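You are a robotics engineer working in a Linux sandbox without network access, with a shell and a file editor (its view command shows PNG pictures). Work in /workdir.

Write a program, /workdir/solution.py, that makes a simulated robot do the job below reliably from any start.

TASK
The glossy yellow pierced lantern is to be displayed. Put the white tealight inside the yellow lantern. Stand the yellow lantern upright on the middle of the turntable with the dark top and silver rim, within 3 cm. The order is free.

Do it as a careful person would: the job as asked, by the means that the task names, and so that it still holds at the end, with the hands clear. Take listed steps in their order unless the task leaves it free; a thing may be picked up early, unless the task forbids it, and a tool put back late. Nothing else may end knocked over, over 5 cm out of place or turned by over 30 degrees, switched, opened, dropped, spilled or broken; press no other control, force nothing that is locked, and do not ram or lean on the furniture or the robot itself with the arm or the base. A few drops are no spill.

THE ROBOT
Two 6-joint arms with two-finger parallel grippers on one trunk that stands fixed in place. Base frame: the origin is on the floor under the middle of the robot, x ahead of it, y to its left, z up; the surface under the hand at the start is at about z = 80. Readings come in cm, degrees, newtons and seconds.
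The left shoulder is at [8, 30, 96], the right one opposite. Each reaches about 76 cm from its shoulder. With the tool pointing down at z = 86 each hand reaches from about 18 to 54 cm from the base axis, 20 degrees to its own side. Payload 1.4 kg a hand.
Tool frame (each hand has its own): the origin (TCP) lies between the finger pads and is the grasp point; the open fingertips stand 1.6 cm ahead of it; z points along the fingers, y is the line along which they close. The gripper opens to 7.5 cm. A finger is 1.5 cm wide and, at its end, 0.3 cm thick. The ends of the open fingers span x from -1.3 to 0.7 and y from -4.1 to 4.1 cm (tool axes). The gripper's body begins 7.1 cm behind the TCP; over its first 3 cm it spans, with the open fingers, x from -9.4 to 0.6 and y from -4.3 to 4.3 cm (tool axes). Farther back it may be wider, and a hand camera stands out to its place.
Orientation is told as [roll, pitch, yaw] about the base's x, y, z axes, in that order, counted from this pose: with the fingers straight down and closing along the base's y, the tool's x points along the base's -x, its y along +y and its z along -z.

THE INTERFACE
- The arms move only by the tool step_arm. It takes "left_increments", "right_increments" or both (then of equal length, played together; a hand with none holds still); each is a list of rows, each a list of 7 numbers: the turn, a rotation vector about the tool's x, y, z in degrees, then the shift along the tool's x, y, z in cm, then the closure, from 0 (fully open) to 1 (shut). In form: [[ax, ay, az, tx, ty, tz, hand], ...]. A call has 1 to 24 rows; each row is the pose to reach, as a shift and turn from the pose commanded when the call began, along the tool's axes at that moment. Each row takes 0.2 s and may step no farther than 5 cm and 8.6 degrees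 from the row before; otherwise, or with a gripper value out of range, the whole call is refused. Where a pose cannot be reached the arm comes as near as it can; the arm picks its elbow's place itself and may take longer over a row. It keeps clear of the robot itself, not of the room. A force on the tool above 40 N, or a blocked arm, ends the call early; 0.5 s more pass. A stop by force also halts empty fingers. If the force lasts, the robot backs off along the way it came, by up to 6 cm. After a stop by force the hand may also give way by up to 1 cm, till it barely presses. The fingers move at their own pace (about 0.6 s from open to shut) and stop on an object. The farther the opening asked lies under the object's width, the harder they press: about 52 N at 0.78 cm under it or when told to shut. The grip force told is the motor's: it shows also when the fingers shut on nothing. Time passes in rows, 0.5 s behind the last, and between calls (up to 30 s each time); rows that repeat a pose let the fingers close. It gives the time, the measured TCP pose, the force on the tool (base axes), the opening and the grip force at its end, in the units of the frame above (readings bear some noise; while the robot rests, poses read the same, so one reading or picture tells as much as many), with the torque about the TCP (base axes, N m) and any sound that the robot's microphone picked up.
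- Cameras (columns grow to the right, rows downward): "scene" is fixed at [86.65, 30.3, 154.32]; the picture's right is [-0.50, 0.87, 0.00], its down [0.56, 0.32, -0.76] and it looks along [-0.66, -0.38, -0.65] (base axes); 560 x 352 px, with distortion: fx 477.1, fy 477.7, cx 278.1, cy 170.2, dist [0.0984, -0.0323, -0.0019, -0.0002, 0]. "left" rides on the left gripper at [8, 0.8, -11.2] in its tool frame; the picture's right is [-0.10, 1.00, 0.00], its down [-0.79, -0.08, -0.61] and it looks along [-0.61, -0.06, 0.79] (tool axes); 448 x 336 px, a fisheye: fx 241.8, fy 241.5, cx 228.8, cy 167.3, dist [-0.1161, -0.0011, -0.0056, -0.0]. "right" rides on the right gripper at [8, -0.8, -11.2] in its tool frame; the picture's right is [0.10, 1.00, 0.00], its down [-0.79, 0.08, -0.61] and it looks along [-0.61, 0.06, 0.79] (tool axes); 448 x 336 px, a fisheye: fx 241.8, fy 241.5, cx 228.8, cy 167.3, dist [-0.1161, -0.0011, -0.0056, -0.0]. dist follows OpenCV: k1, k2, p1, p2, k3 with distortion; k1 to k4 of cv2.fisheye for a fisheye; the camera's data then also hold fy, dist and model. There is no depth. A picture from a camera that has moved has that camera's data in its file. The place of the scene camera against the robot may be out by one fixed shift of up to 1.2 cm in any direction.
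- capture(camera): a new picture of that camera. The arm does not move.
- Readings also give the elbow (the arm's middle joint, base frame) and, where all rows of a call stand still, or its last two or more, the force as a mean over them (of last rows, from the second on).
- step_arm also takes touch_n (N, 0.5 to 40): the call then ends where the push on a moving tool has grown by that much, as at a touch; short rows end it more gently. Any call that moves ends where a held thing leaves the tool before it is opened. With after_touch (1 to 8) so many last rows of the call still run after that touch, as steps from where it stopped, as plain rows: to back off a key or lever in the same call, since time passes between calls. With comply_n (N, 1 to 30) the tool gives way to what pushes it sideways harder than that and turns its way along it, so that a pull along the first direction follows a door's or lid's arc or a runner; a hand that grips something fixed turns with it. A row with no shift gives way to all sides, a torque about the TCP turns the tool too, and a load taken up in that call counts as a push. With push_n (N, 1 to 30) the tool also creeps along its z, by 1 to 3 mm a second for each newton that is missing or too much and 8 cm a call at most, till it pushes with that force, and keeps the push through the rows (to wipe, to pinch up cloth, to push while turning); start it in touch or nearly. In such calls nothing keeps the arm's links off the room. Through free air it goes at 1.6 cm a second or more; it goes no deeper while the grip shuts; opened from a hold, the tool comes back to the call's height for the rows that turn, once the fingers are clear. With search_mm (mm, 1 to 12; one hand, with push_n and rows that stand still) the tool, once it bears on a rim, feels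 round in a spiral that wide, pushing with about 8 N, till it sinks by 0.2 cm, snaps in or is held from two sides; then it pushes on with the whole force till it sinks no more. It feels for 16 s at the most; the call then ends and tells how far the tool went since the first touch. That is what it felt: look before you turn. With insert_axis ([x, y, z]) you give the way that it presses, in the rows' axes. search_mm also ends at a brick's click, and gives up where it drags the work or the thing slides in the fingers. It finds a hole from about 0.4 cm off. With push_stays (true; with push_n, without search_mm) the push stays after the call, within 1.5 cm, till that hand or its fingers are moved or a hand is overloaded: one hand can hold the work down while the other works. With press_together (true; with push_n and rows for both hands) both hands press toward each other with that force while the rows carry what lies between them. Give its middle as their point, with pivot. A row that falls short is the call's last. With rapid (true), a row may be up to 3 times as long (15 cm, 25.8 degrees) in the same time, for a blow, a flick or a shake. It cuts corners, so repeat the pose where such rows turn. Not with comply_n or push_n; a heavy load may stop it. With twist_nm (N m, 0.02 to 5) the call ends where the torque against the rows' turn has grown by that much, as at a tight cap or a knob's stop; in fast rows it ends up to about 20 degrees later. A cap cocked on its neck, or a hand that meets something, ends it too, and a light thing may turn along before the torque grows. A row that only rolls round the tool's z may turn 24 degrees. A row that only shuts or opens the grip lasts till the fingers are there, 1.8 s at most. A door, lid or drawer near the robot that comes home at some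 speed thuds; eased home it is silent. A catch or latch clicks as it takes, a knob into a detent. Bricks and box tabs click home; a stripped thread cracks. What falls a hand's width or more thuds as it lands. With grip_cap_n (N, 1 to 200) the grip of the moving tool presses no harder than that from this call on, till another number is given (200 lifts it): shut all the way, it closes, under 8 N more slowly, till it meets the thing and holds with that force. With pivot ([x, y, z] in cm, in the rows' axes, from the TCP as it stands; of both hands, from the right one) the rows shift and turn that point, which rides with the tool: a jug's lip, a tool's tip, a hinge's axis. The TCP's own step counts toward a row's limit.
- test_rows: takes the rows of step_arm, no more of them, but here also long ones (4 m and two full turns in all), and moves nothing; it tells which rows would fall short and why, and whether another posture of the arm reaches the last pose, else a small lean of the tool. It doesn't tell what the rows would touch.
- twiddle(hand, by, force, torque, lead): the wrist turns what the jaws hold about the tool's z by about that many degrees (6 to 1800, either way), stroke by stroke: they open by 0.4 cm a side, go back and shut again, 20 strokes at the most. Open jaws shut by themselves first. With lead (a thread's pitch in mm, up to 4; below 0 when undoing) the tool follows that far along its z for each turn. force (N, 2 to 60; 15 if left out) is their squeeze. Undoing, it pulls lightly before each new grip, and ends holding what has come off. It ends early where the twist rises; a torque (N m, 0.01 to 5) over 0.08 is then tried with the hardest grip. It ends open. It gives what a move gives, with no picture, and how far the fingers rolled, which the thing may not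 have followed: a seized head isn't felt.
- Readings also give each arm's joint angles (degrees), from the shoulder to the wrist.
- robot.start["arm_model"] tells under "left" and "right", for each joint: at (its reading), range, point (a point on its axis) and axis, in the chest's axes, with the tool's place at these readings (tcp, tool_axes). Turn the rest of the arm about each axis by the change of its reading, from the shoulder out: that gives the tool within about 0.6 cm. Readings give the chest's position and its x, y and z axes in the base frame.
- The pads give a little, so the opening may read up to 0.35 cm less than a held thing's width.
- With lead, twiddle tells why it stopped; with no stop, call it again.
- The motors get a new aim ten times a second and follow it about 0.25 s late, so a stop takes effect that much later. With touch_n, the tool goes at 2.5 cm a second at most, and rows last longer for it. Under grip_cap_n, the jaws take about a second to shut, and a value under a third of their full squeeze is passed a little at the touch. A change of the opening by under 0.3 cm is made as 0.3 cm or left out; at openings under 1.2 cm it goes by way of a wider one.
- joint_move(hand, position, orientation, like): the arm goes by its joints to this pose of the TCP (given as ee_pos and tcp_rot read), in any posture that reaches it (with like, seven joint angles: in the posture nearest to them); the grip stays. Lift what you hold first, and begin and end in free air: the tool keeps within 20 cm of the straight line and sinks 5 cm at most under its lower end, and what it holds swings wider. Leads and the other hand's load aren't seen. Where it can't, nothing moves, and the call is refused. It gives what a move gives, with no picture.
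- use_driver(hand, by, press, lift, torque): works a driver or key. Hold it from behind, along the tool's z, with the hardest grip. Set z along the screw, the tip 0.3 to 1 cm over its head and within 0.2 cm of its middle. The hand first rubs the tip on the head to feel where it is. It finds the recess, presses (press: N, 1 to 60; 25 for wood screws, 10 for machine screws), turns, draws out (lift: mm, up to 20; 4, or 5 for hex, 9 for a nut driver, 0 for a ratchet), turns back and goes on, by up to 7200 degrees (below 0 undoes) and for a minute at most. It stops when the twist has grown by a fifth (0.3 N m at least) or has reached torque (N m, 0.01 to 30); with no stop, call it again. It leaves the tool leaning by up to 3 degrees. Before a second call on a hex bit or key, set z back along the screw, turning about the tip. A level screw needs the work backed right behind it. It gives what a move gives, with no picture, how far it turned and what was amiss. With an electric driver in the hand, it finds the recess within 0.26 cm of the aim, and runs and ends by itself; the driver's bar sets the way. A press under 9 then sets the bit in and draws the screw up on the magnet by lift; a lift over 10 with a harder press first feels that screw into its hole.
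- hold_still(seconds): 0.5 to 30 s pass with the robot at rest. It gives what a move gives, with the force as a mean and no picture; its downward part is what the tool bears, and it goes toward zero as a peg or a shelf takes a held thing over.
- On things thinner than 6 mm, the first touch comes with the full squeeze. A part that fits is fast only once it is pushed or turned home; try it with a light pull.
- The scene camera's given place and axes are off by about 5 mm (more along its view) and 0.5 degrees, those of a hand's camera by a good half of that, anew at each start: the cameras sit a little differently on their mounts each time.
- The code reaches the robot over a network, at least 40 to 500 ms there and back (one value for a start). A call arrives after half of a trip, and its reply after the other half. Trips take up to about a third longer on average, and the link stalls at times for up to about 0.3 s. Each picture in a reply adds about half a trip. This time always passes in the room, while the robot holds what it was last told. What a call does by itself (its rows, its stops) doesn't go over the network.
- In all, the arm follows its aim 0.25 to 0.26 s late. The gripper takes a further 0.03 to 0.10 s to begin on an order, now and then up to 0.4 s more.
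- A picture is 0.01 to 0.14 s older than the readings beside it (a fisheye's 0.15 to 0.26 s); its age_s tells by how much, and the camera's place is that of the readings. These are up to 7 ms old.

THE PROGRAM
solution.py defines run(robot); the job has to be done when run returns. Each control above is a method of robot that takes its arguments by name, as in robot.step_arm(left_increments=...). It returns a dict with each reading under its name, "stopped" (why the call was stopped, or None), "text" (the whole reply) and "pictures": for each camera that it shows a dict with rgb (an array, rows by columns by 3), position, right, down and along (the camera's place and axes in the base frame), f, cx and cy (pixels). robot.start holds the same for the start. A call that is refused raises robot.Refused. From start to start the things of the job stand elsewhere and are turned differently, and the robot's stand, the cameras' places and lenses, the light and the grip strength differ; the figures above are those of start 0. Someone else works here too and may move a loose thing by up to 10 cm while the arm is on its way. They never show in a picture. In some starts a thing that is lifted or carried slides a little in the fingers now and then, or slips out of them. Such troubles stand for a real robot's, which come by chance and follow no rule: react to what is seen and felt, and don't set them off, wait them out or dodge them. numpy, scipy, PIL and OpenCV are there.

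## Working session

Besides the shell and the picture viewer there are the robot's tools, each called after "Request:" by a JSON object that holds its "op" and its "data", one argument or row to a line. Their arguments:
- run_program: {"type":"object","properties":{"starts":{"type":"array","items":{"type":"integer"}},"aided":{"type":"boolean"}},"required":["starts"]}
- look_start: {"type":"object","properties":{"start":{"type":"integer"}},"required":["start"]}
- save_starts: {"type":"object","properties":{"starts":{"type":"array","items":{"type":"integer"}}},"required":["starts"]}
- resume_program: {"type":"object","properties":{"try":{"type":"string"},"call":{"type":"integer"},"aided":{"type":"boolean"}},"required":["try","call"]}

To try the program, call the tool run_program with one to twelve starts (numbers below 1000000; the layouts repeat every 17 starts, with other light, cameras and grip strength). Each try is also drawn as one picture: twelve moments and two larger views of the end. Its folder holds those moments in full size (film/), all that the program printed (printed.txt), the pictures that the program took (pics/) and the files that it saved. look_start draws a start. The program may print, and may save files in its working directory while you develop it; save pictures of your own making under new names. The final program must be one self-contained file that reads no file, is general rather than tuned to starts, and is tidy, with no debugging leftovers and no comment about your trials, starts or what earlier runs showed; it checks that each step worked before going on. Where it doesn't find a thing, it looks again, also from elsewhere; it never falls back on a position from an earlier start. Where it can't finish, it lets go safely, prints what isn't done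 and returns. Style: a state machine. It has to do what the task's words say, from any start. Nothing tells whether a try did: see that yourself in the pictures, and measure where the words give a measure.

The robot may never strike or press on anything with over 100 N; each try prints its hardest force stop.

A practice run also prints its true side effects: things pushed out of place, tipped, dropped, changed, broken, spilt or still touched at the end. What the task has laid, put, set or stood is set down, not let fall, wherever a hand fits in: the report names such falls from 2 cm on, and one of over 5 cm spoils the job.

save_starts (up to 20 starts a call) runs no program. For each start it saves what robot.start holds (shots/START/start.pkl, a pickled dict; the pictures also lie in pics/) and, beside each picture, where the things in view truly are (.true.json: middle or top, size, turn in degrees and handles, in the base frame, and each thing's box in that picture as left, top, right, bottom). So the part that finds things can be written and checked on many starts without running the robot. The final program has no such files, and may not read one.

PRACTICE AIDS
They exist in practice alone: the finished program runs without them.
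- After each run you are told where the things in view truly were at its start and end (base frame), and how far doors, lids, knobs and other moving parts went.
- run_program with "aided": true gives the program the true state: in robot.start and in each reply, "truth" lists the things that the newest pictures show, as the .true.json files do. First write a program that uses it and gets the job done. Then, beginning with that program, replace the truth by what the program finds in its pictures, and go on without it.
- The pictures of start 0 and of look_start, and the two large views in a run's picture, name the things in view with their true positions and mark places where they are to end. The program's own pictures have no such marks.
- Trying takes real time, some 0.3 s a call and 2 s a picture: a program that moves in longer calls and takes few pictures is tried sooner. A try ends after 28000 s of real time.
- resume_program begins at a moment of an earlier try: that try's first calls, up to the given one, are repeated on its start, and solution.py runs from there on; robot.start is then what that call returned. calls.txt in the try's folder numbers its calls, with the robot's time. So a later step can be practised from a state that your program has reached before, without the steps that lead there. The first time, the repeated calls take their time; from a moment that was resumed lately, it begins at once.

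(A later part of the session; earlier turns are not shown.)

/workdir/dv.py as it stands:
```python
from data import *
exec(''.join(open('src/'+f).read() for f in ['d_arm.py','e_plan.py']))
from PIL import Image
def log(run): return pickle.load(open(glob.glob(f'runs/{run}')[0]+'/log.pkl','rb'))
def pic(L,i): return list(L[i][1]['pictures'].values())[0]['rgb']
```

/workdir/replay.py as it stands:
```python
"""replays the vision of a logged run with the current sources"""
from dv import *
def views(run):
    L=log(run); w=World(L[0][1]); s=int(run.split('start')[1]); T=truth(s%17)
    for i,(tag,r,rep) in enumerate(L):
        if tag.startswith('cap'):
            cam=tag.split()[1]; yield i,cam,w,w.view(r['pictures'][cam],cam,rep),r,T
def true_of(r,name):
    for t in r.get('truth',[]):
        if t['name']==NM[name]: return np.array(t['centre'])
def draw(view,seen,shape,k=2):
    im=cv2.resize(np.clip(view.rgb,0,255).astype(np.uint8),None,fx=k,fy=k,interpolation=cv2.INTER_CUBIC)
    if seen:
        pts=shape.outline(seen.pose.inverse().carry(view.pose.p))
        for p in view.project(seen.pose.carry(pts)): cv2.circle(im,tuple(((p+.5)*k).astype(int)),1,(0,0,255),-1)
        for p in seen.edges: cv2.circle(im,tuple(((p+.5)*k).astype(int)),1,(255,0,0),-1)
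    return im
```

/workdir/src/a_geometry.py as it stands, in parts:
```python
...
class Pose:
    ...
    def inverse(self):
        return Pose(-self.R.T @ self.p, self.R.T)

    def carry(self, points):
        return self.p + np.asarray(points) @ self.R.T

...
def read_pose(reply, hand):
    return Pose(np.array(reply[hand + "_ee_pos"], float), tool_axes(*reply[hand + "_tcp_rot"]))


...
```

View /workdir/runs/010_start11/film.png

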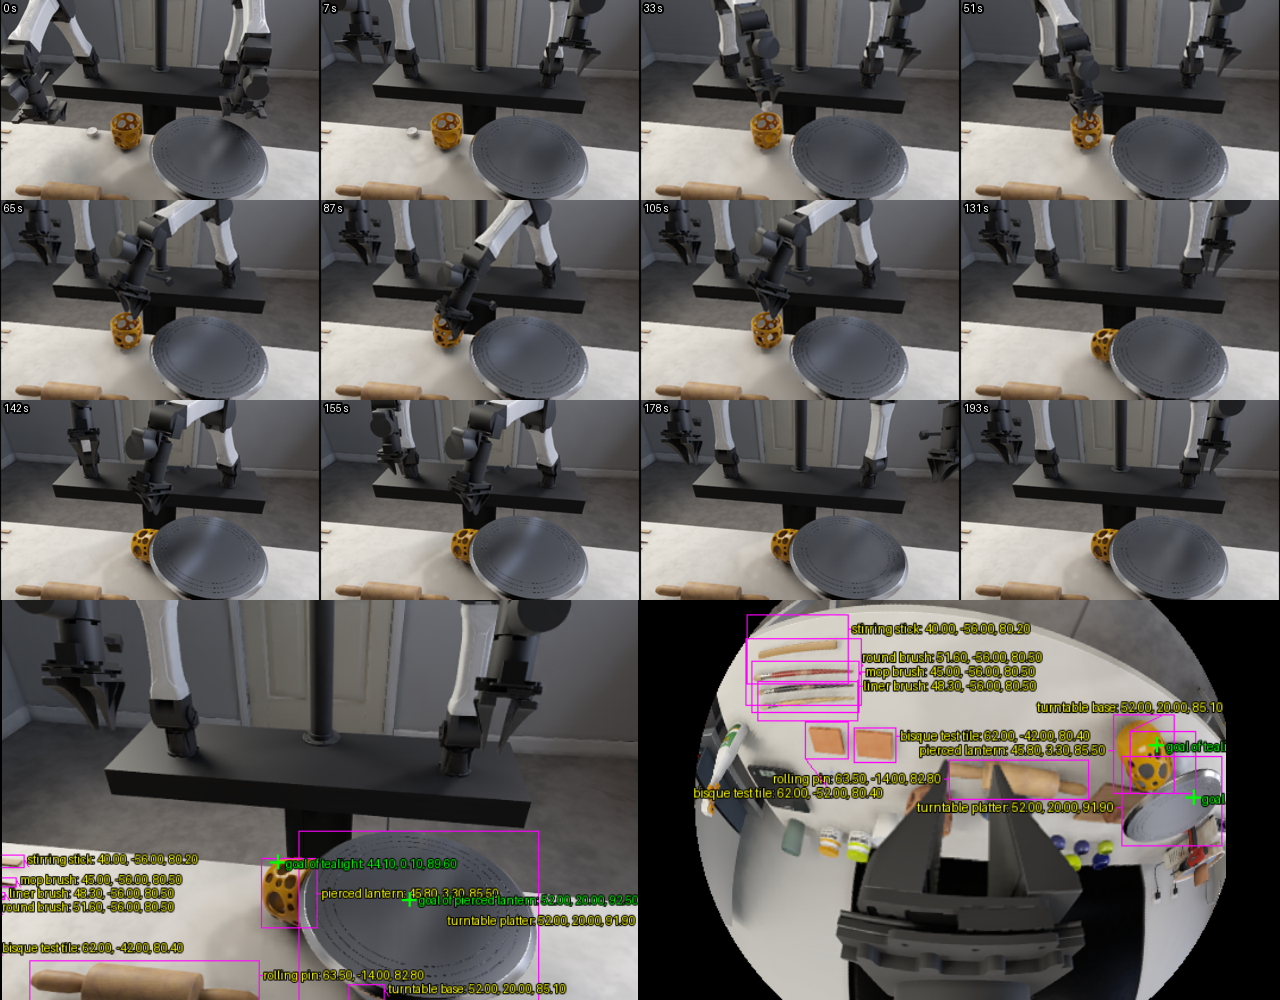

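```bash
cd /workdir && cat > t_slide.py <<'E'
from replay import *
def tr(r,name):
    for t in r.get('truth',[]):
        if t['name']==NM[name]: return t
for run in [d[5:] for a in sys.argv[1:] for d in sorted(glob.glob(f'runs/{a}_*'))]:
    L=log(run); prev=None; line=[]
    for i,(tag,r,kw) in enumerate(L):
        if tag!='step_arm': continue
        h='left' if 'left_increments' in kw else 'right'; w=r[h+'_gripper_width']
        if r[h+'_grip_force']<5:
            if line: print(run,' '.join(line))
            line=[]; prev=None; continue
        n='tealight' if w>3 else 'lantern'; t=tr(r,n)
        if not t: continue
        P=read_pose(r,h); q=P.inverse().carry(np.array(t['centre']))
        if prev is None: line=[f"{n[:3]} w{w:.2f} F{r[h+'_grip_force']:.0f}"]
        else:
            d=P.R@(q-prev[0]); big=np.linalg.norm(d)>(.55 if n=='lantern' else .35) or abs(w-prev[1])>.04
            line.append(f"[{i}: dz{d[2]:.1f} xy{np.hypot(*d[:2]):.1f} w{w:.2f} t{t.get('tilt')} z{t['centre'][2]:.0f}]" if big else '.')
        prev=(q,w)
E
python3 t_slide.py 008 009 010 | cut -c1-330
```

```text
008_start0 tea w3.66 F13 . . . . . . .
008_start0 lan w0.93 F42 . . . [53: dz-0.8 xy0.6 w0.81 t5 z100] . [56: dz0.4 xy0.7 w0.81 t3 z99] . . . . . . . . . . . .
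008_start1 tea w3.67 F14 . . . . . . . . . .
008_start1 lan w1.15 F46 . . . . . . . . . . . . . . .
008_start1 lan w1.36 F44 . . . . . . . . . . . . . . . . . . .
008_start3 tea w3.67 F13 . [19: dz-0.1 xy0.5 w3.67 t1 z95] . . . . .
008_start3 lan w1.22 F50 [49: dz-0.2 xy0.2 w1.18 t2 z85] . . . . [56: dz0.3 xy0.8 w1.05 t6 z100] . . . . . . . . . . . .
008_start8 lan w1.04 F41 . . . . . . . . . . . . . . . .
008_start8 tea w3.66 F14 . [60: dz-0.2 xy0.3 w3.66 t1 z95] . . . . . . .
008_start8 lan w1.21 F43 . . . [96: dz-2.6 xy1.6 w0.73 t4 z97] . . . . . . . . . . . .
009_start10 lan w0.97 F53 . . . . . . . . . .
009_start10 tea w3.67 F14 . . . . . . .
009_start12 lan w1.01 F58 . . . . . . . . . .
009_start12 lan w0.90 F58 . . . . . . . .
009_start12 tea w3.67 F15 . . . . . . . .
009_start15 tea w3.67 F15 . [23: dz0.0 xy0.9 w3.67 t1 z96] [24: dz0.1 xy0.4 w3.67 t2 z96] . . . . .
009_start15 lan w0.85 F57 . . . . . . . . . . . .
009_start15 lan w0.95 F57 . [89: dz0.1 xy0.5 w0.95 t3 z101] . . . . .
009_start2 tea w3.67 F14 . . . . . . .
009_start4 tea w3.67 F14 . . . . . . .
009_start5 tea w3.67 F14 . [15: dz-0.0 xy0.4 w3.67 t1 z96] . . . . .
009_start5 lan w1.01 F59 . . . . . . . . . . .
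009_start6 tea w3.70 F15 . [23: dz-0.0 xy0.6 w3.67 t2 z96] . . . . . .
009_start6 lan w1.26 F59 . . . . . . . .
009_start7 tea w3.69 F13 . [15: dz-0.1 xy0.4 w3.65 t1 z96] . . . . .
010_start10 lan w0.99 F53 . . . . . . . . . . .
010_start10 tea w3.70 F13 . . . . . . .
010_start10 lan w1.14 F53 . . [84: dz0.1 xy0.8 w1.14 t2 z100] . . . . . .
010_start11 tea w3.67 F14 . [17: dz-0.5 xy0.5 w3.64 t3 z95] . . . . .
010_start11 lan w1.05 F55 [47: dz-1.4 xy0.8 w0.73 t7 z86] [50: dz-0.4 xy0.1 w0.66 t7 z86] . . .
010_start11 lan w0.98 F55 . [74: dz-14.3 xy5.9 w0.00 t69 z86]
010_start12 tea w3.67 F15 . [32: dz-0.1 xy0.4 w3.67 t2 z96] . . . . . .
010_start12 lan w1.33 F58 . . . . . . . . .
010_start13 tea w3.68 F14 . [17: dz-0.1 xy0.6 w3.68 t1 z97] . . . . . .
010_start13 lan w0.88 F60 . . . . . . . . .
010_start13 lan w1.40 F60 . . [83: dz0.3 xy1.0 w0.87 t14 z101] . . . .
010_start14 tea w3.67 F14 . . . . . . .
010_start14 lan w0.95 F58 . . . . . . . . . .
010_start14 lan w1.39 F58 . . [95: dz0.2 xy1.0 w1.39 t3 z101] . . . . . . .
010_start16 lan w0.93 F56 . [20: dz-1.2 xy0.0 w0.78 t2 z85] . . . . . . .
010_start16 tea w3.66 F14 . . . . . . . .
010_start16 lan w1.18 F56 . . . . . . . . . .
010_start2 tea w3.67 F15 . . . . . . .
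010_start2 lan w0.95 F56 . . . . . . . .
010_start2 lan w1.21 F55
010_start2 lan w0.77 F56 . [82: dz0.0 xy0.3 w0.73 t15 z89] . . . . . . . . .
010_start2 lan w1.14 F56 [114: dz-0.6 xy0.9 w0.97 t4 z86] [116: dz0.1 xy0.4 w0.88 t7 z100] . . . . . . . .
010_start2 lan w1.19 F56 . [150: dz0.1 xy0.7 w1.06 t7 z101] [152: dz0.4 xy0.5 w0.97 t11 z101] . . . . . .
010_start4 tea w3.67 F16 . . . . . . .
010_start4 lan w1.33 F58 [49: dz-0.2 xy0.5 w1.09 t2 z85] . . . . . . [59: dz-0.0 xy0.0 w1.05 t7 z97] . .
010_start5 tea w3.67 F15 . [18: dz-0.0 xy0.4 w3.67 t2 z96] . . . . . .
010_start5 lan w0.97 F59 . . . . . . . . . . .
010_start5 lan w1.29 F59 . . [86: dz0.1 xy1.0 w1.29 t7 z102] . . . . . .
010_start5 lan w1.05 F59 . . . . . . . .
010_start7 tea w3.69 F13 . [26: dz0.0 xy0.6 w3.69 t2 z96] . . . . .
010_start7 lan w1.48 F52 . . [61: dz0.4 xy0.3 w1.18 t9 z101] . . . . .
```

```bash
cd /workdir && awk '/== PUT_LANTERN/{f=1} f' runs/010_start5/dev.txt | cut -c1-235 | head -120
```

```text
== PUT_LANTERN
86 l 16 [ 1.7  23.51 -4.19  1.  ]  -> [55.39, 8.81, 105.24] [-5.1, -52.3, -28.9] F [-5.2, 0.6, -3.5] w 1.29 59.1   t 120.9 tea[57.5, 14.1, 98.7]/7 lan[56.9, 13.7, 101.7]/7
     miss [-0.88 -0.2   1.28] [ 1.3  -1.65 -1.93]
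87 capture left log 87 tea[57.5, 14.1, 98.7]/7 lan[56.9, 13.7, 101.7]/7
     saw err [-3.57  0.23  0.    1.76  3.2  -0.97  1.83 -0.02  0.04  0.03 -0.01  0.01  0.02]
== in_hand slid 0.06 [4.69 4.64 3.17] mid [ 56.32  16.18 101.38] w 1.29 T [57.35 16.41 79.99]
88 l 6 [2.07 0.76 2.59 1.  ]  -> [56.44, 8.78, 102.46] [-1.9, -50.8, -32.1] F [5.5, -1.5, 1.2] w 1.29 59.2   t 123.1 tea[58.5, 14.3, 96.1]/4 lan[58.0, 13.9, 99.2]/4
     miss [-0.04 -0.1   0.33] [ 0.58 -0.16 -0.1 ]
89 l 4 [0.64 0.11 0.52 1.  ]  -> [56.48, 8.83, 101.59] [-1.6, -50.6, -32.2] F [1.3, -0.7, 1.1] w 1.29 58.9   t 124.6 tea[58.6, 14.4, 95.3]/4 lan[58.0, 14.0, 98.3]/4
     miss [-0.03 -0.04 -0.07] [ 0.36  0.04 -0.05]
90 l 4 [0.62 0.06 0.52 1.  ]  -> [56.57, 8.83, 100.9] [-1.0, -50.5, -32.6] F [-0.1, 0.5, 1.4] w 1.29 59.2   t 126.0 tea[58.7, 14.6, 94.6]/4 lan[58.1, 14.0, 97.7]/4
     miss [ 0.04 -0.02  0.11] [0.06 0.14 0.21]
91 l 4 [0.64 0.02 0.47 1.  ]  -> [57.04, 8.8, 100.52] [0.2, -51.8, -33.3] F [9.8, -3.1, 4.6] w 1.29 59.4   t 127.5 tea[59.3, 14.5, 94.2]/4 lan[58.7, 14.0, 97.2]/4
     miss [ 0.52 -0.03  0.37] [-0.55 -1.17  0.69]
92 l 5 [ 0.88 -0.23  0.17  1.  ]  -> [57.15, 8.9, 100.47] [0.6, -52.4, -33.4] F [1.9, -0.8, 2.7] w 1.29 59.0   t 129.2 tea[59.5, 14.6, 94.2]/5 lan[58.8, 14.1, 97.3]/5
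     miss [0.63 0.08 0.74] [-0.84 -1.79  0.73]
93 l 1 [-0.48  0.   -0.37  1.  ]  -> [57.11, 8.9, 100.51] [0.6, -52.3, -33.4] F [-2.9, 0.9, -1.4] w 1.29 59.4   t 130.0 tea[59.4, 14.6, 94.2]/5 lan[58.8, 14.1, 97.3]/5
     miss [-0.04 -0.   -0.56] [-0.01  0.1   0.01]
94 l 3 [0.   0.   0.   0.48]  -> [57.07, 8.92, 100.46] [0.5, -52.1, -33.4] F [-1.3, 0.4, -1.9] w 3.86 0.1   t 131.5 tea[59.5, 14.6, 93.9]/0 lan[59.0, 13.9, 97.0]/0
95 l 12 [-5.74  0.04 -4.47  0.48]  -> [56.94, 9.03, 108.18] [0.4, -52.3, -33.2] F [-7.5, 2.5, -3.8] w 3.86 0.1   t 134.5 tea[59.5, 14.6, 93.9]/0 lan[59.0, 13.9, 97.0]/0
     miss [0.12 0.   0.47] [-0.04 -0.21 -0.14]
== CHECK_LANTERN
96 capture left log 96 tea[59.5, 14.6, 93.9]/0 lan[59.0, 13.9, 97.0]/0
     saw lantern [58.35 16.4  92.47] 0.61/0.69; err [-3.56  0.16  0.    1.71  3.41 -0.92  1.93  0.01  0.24 -0.02 -0.05  0.01 -0.03]
97 l 12 [ 18.44   2.66 -22.16   0.48]  -> [34.33, 26.64, 107.31] [0.4, -26.7, -10.7] F [2.9, -1.0, 2.8] w 3.86 0.1   t 138.0 tea[59.5, 14.6, 93.9]/0 lan[59.0, 13.9, 97.0]/0
     miss [ 0.71 -1.81 -0.03] [ 1.59  0.83 -0.01]
98 l 1 [ 0.92  1.63 -0.48  0.48]  -> [33.53, 28.47, 107.31] [2.4, -26.7, -11.0] F [5.4, -0.2, 5.0] w 3.86 0.0   t 138.8 tea[59.5, 14.6, 93.9]/0 lan[59.0, 13.9, 97.0]/0
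     miss [-0.19 -0.12 -0.05] [-0.03  0.7   0.16]
99 capture left log 99 tea[59.5, 14.6, 93.9]/0 lan[59.0, 13.9, 97.0]/0
     saw turntable [57.09 16.52 79.98] 0.66/0.76; err [-3.49  0.29  0.    1.71  3.1  -1.08  1.89  0.09 -0.44  0.1  -0.48 -0.2   0.  ]
100 capture scene log 100 tea[59.5, 14.6, 93.9]/0 lan[59.0, 13.9, 97.0]/0
     saw turntable [56.79 16.68 80.02] 0.78/0.83; lantern [59.14 15.57 92.39] 1.00/1.00; err [-0.35 -0.01  0.16  0.43  0.94 -1.97]
== SURVEY
101 capture scene log 101 tea[59.5, 14.6, 93.9]/0 lan[59.0, 13.9, 97.0]/0
     saw turntable [56.78 16.65 80.01] 0.75/0.83; lantern [59.37 15.53 92.57] 1.00/1.00; err [-0.2  -0.01  0.11  0.41  1.19 -1.88]
102 capture right log 102 tea[59.5, 14.6, 93.9]/0 lan[59.0, 13.9, 97.0]/0
     saw turntable [56.79 16.63 80.01] 0.80/1.00; lantern [59.33 15.53 92.55] 0.97/1.00; err [ 2.22 -0.1   0.   -0.46 -1.92  0.6   0.48  0.01 -0.7   0.61  0.15  0.01 -0.05]
103 capture left log 103 tea[59.5, 14.6, 93.9]/0 lan[59.0, 13.9, 97.0]/0
     saw turntable [56.76 16.66 80.01] 0.68/0.78; err [-3.27  0.22  0.    2.04  2.75 -0.92  1.96 -0.12 -0.01  0.12 -0.34 -0.11  0.13]
== CHOOSE
== plan TAKE_LANTERN left tilt 50 take -29 put -15 room 3.0 side -1 [56.76 16.66 92.51]
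== TAKE_LANTERN
104 l 3 [0.   0.   0.   0.39]  -> [33.5, 28.58, 107.18] [2.4, -26.5, -10.8] F [2.0, -0.8, 2.2] w 4.56 0.0   t 141.8 tea[59.5, 14.6, 93.9]/0 lan[59.0, 13.9, 97.0]/0
105 l 13 [-26.61 -13.96   9.4    0.39]  -> [58.51, 10.12, 110.87] [0.9, -56.1, -32.3] F [-0.7, -0.2, -1.2] w 4.56 0.2   t 145.2 tea[59.5, 14.6, 93.9]/0 lan[59.0, 13.9, 97.0]/0
     miss [-0.08  1.92  0.5 ] [-2.   -1.34  0.33]
106 l 1 [-0.22 -1.57  1.13  0.39]  -> [58.73, 8.35, 110.17] [-1.8, -54.9, -32.0] F [-5.9, 2.0, -4.0] w 4.56 0.0   t 146.0 tea[59.5, 14.6, 93.9]/0 lan[59.0, 13.9, 97.0]/0
     miss [ 0.23  0.19 -0.15] [ 0.35 -0.03  0.22]
107 capture left log 107 tea[59.5, 14.6, 93.9]/0 lan[59.0, 13.9, 97.0]/0
     saw lantern [59.16 15.6  92.52] 0.54/0.56; err [-3.28  0.14  0.    2.18  2.63 -0.93  1.92  0.02 -0.1   0.11 -0.27  0.04  0.21]
108 l 3 [ 2.01 -0.42  1.15  0.39]  -> [58.32, 7.94, 106.75] [-2.3, -52.9, -31.5] F [7.9, -2.4, 2.6] w 4.56 0.1   t 147.6 tea[59.5, 14.6, 93.9]/0 lan[59.0, 13.9, 97.0]/0
     miss [-0.08 -0.1  -1.14] [ 0.48  1.83 -0.08]
109 l 2 [-0.91  0.09 -0.73  0.39]  -> [58.4, 8.03, 108.07] [-1.6, -55.1, -31.7] F [7.0, -2.5, 2.7] w 4.56 0.0   t 148.7 tea[59.5, 14.6, 93.9]/0 lan[59.0, 13.9, 97.0]/0
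     miss [ 0.05 -0.02  0.14] [ 0.02 -0.38  0.14]
110 capture left log 110 tea[59.5, 14.6, 93.9]/0 lan[59.0, 13.9, 97.0]/0
     saw lantern [59.05 15.65 92.51] 0.54/0.63; err [-3.26  0.21  0.    2.04  2.82 -0.9   1.96  0.13  0.13  0.09 -0.36  0.03  0.4 ]
111 l 2 [1.76 0.04 0.79 0.39]  -> [58.1, 8.17, 106.08] [-1.7, -54.9, -31.6] F [8.1, -1.9, 2.1] w 4.56 0.1   t 150.0 tea[59.5, 14.6, 93.9]/0 lan[59.0, 13.9, 97.0]/0
     miss [-0.1  -0.05 -0.11] [0.13 0.17 0.01]
112 capture left log 112 tea[59.5, 14.6, 93.9]/0 lan[59.0, 13.9, 97.0]/0
     saw lantern [58.96 15.7  92.51] 0.64/0.70; err [-3.24  0.27  0.    1.89  3.05 -0.84  2.    0.16  0.42  0.12 -0.43  0.02  0.52]
113 l 10 [3.59 0.16 2.3  0.39]  -> [58.01, 8.24, 102.06] [-1.6, -55.5, -31.5] F [5.4, -1.5, 2.4] w 4.56 0.1   t 153.0 tea[59.5, 14.6, 93.9]/0 lan[59.0, 13.9, 97.0]/0
     miss [-0.15 -0.05  0.23] [-0.06 -0.01 -0.04]
114 l 4 [0.79 0.14 0.66 0.39]  -> [58.16, 8.3, 101.18] [-1.5, -55.8, -31.5] F [4.8, -1.9, 1.0] w 4.56 0.0   t 154.4 tea[59.5, 14.6, 93.9]/0 lan[59.0, 13.9, 97.0]/0
     miss [-0.03  0.03  0.14] [-0.14 -0.31 -0.04]
115 l 5 [0. 0. 0. 1.] {'grip_cap_n': 60.0} -> [58.24, 8.24, 101.3] [-1.6, -56.2, -31.2] F [5.2, -1.4, 2.2] w 1.05 58.7   t 156.3 tea[60.1, 13.9, 94.1]/3 lan[60.1, 13.5, 97.2]/3
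116 capture left log 116 tea[60.1, 13.9, 94.1]/3 lan[60.1, 13.5, 97.2]/3
     saw err [-3.24  0.27  0.    1.89  3.05 -0.84  2.    0.12  0.31  0.09 -0.32  0.02  0.38]
== in_hand slid 0.93 [5.33 5.01 3.15] mid [59.69 15.56 96.86] w 1.05 T [56.5  16.79 80.01]
== LIFT_LANTERN
117 l 3 [-2.47 -0.34 -2.48  1.  ]  -> [56.99, 8.69, 102.1] [-2.9, -52.4, -30.2] F [-4.0, 1.3, -5.1] w 1.05 59.0   t 157.9 tea[58.4, 14.4, 94.9]/1 lan[58.6, 14.0, 98.0]/1
     miss [-0.57  0.25 -2.56] [ 0.33  3.66 -0.84]
118 capture left log 118 tea[58.5, 14.4, 95.1]/1 lan[58.6, 14.0, 98.1]/1
     saw err [-3.24  0.27  0.    1.89  3.05 -0.84  2.    0.09  0.25  0.07 -0.26  0.01  0.31]
== in_hand slid 0.04 [5.37 4.99 3.15] mid [58.15 16.03 97.71] w 1.05 T [56.5  16.79 80.01]
119 l 2 [-2.44 -0.01 -1.15  1.  ]  -> [57.28, 8.49, 104.63] [-1.7, -55.4, -31.3] F [-2.7, 1.0, -5.6] w 1.05 58.5   t 159.3 tea[59.1, 14.2, 97.4]/2 lan[59.1, 13.8, 100.4]/2
     miss [-0.25  0.07 -0.12] [ 0.09  0.64 -0.01]
120 capture left log 120 tea[59.1, 14.2, 97.4]/2 lan[59.1, 13.8, 100.4]/2
     saw err [-3.24  0.27  0.    1.89  3.05 -0.84  2.    0.07  0.2   0.06 -0.2   0.01  0.24]
== in_hand slid 0.02 [5.38 5.   3.16] mid [ 58.62  15.82 100.16] w 1.05 T [56.5  16.79 80.01]
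== PUT_LANTERN
121 l 4 [ 0.25  0.58 -0.69  1.  ]  -> [57.07, 9.32, 105.35] [-0.9, -56.6, -17.6] F [7.3, -2.3, 1.5] w 1.05 58.7   t 161.0 tea[57.9, 15.5, 98.1]/5 lan[57.9, 15.0, 101.1]/5
     miss [0.86 0.13 0.47] [-1.   -0.41  1.69]
122 capture left log 122 tea[57.9, 15.5, 98.1]/5 lan[57.9, 15.0, 101.1]/5
     saw err [-3.24  0.27  0.    1.89  3.05 -0.84  2.    0.05  0.14  0.04 -0.15  0.01  0.18]
== in_hand slid 0.02 [5.4  5.01 3.15] mid [ 57.33  17.02 100.91] w 1.05 T [56.5  16.79 80.01]
123 l 4 [ 2.17 -0.29  0.65  1.  ]  -> [56.55, 9.24, 103.22] [-4.0, -56.2, -14.5] F [5.2, -2.4, -0.3] w 1.05 59.1   t 162.8 tea[57.3, 15.3, 95.9]/3 lan[57.3, 14.9, 98.9]/3
     miss [0.17 0.1  0.14] [-0.5  -0.13 -0.08]
124 l 4 [ 0.74 -0.11  0.32  1.  ]  -> [56.35, 9.16, 102.47] [-4.5, -56.3, -14.4] F [9.2, -3.0, 1.2] w 1.05 59.1   t 164.2 tea[57.1, 15.2, 95.1]/3 lan[57.2, 14.8, 98.1]/3
     miss [-0.05  0.02  0.05] [-0.09 -0.22 -0.11]
125 l 4 [0.64 0.03 0.49 1.  ]  -> [56.35, 9.13, 101.98] [-4.9, -56.5, -14.2] F [1.2, -0.9, -1.7] w 1.05 59.1   t 165.7 tea[57.1, 15.1, 94.7]/3 lan[57.2, 14.7, 97.7]/3
     miss [-0.07 -0.01  0.31] [ 0.16 -0.42 -0.22]
126 l 4 [0.64 0.05 0.52 1.  ]  -> [56.47, 9.09, 101.83] [-5.1, -56.9, -14.1] F [2.8, -0.7, -0.4] w 1.05 59.0   t 167.2 tea[57.3, 15.0, 94.5]/4 lan[57.3, 14.6, 97.5]/4
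     miss [ 0.05 -0.04  0.64] [ 0.29 -0.82 -0.22]
127 l 1 [-0.5  -0.03 -0.33  1.  ]  -> [56.33, 9.06, 101.8] [-4.9, -56.5, -14.3] F [-7.5, 4.5, -6.4] w 1.05 59.1   t 168.1 tea[57.1, 15.1, 94.5]/3 lan[57.2, 14.7, 97.5]/3
     miss [-0.14 -0.03 -0.62] [-0.05  0.41  0.08]
128 l 3 [0.   0.   0.   0.51]  -> [56.6, 8.98, 102.46] [-5.1, -57.3, -14.1] F [-0.9, 0.1, -2.5] w 3.63 0.0   t 169.6 tea[57.2, 15.1, 93.9]/0 lan[57.4, 14.7, 97.0]/0
129 l 10 [-4.66 -0.27 -2.98  0.51]  -> [56.76, 8.93, 109.19] [-5.7, -59.5, -13.6] F [-3.6, 1.5, -4.0] w 3.63 0.1   t 172.2 tea[57.2, 15.1, 93.9]/0 lan[57.4, 14.7, 97.0]/0
     miss [ 0.43 -0.15  1.16] [ 0.24 -2.21 -0.  ]
== CHECK_LANTERN
130 capture left log 130 tea[57.2, 15.1, 93.9]/0 lan[57.4, 14.7, 97.0]/0
     saw lantern [56.69 16.67 92.48] 0.47/0.61; err [-3.24  0.25  0.    1.82  3.2  -0.81  2.   -0.03  0.46  0.1  -0.18 -0.    0.08]
131 l 12 [ 14.96   9.64 -23.4    0.51]  -> [33.83, 26.87, 107.85] [-0.3, -28.2, -8.9] F [1.6, -1.9, 1.6] w 3.63 0.0   t 175.8 tea[57.2, 15.1, 93.9]/0 lan[57.4, 14.7, 97.0]/0
     miss [ 0.46 -1.8   0.36] [ 1.54 -0.45 -1.3 ]
132 l 1 [0.84 1.65 0.   0.51]  -> [33.24, 28.63, 107.39] [1.6, -27.0, -10.4] F [3.4, -0.8, 4.4] w 3.63 0.1   t 176.6 tea[57.2, 15.1, 93.9]/0 lan[57.4, 14.7, 97.0]/0
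     miss [-0.24 -0.17 -0.08] [ 0.54  0.64 -0.08]
133 capture left log 133 tea[57.2, 15.1, 93.9]/0 lan[57.4, 14.7, 97.0]/0
     saw turntable [56.46 16.81 80.01] 0.65/0.74; err [-3.23  0.3   0.    1.78  3.13 -0.85  1.96 -0.   -0.26  0.11 -0.22 -0.1  -0.01]
134 capture scene log 134 tea[57.2, 15.1, 93.9]/0 lan[57.4, 14.7, 97.0]/0
     saw turntable [56.4  16.82 80.03] 0.73/0.81; lantern [57.17 16.55 92.45] 1.00/1.00; err [-0.27 -0.21 -0.08  0.9   0.91 -1.62]
```

```bash
cd /workdir; ls; wc -l src/*.py; cat build.sh
```

```text
__pycache__
ba.py
base.py
build.sh
cal.py
cal2.py
data.py
dev.py
devjob.py
devrec.py
dv.py
exp1.py
exp2.py
exp3.py
explib.py
fing.py
geo.py
my
old
ov.py
pics
replay.py
runs
shots
solution.py
src
start0
summ.py
t2.py
t3.py
t4.py
t_coll.py
t_err.py
t_model.py
t_plan.py
t_replay.py
t_scene.py
t_slide.py
vis.py
zoom.py
  112 src/a_geometry.py
  357 src/b_vision.py
  157 src/c_world.py
   50 src/d_arm.py
  171 src/e_plan.py
  105 src/f_hands.py
  371 src/g_job.py
 1323 total
#!/bin/sh
cd /workdir
if [ "$1" = final ]; then cat src/[a-z]_*.py > solution.py; else cat src/[a-z]_*.py devrec.py devjob.py > solution.py; fi
python3 -m py_compile solution.py && wc -l solution.py
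```

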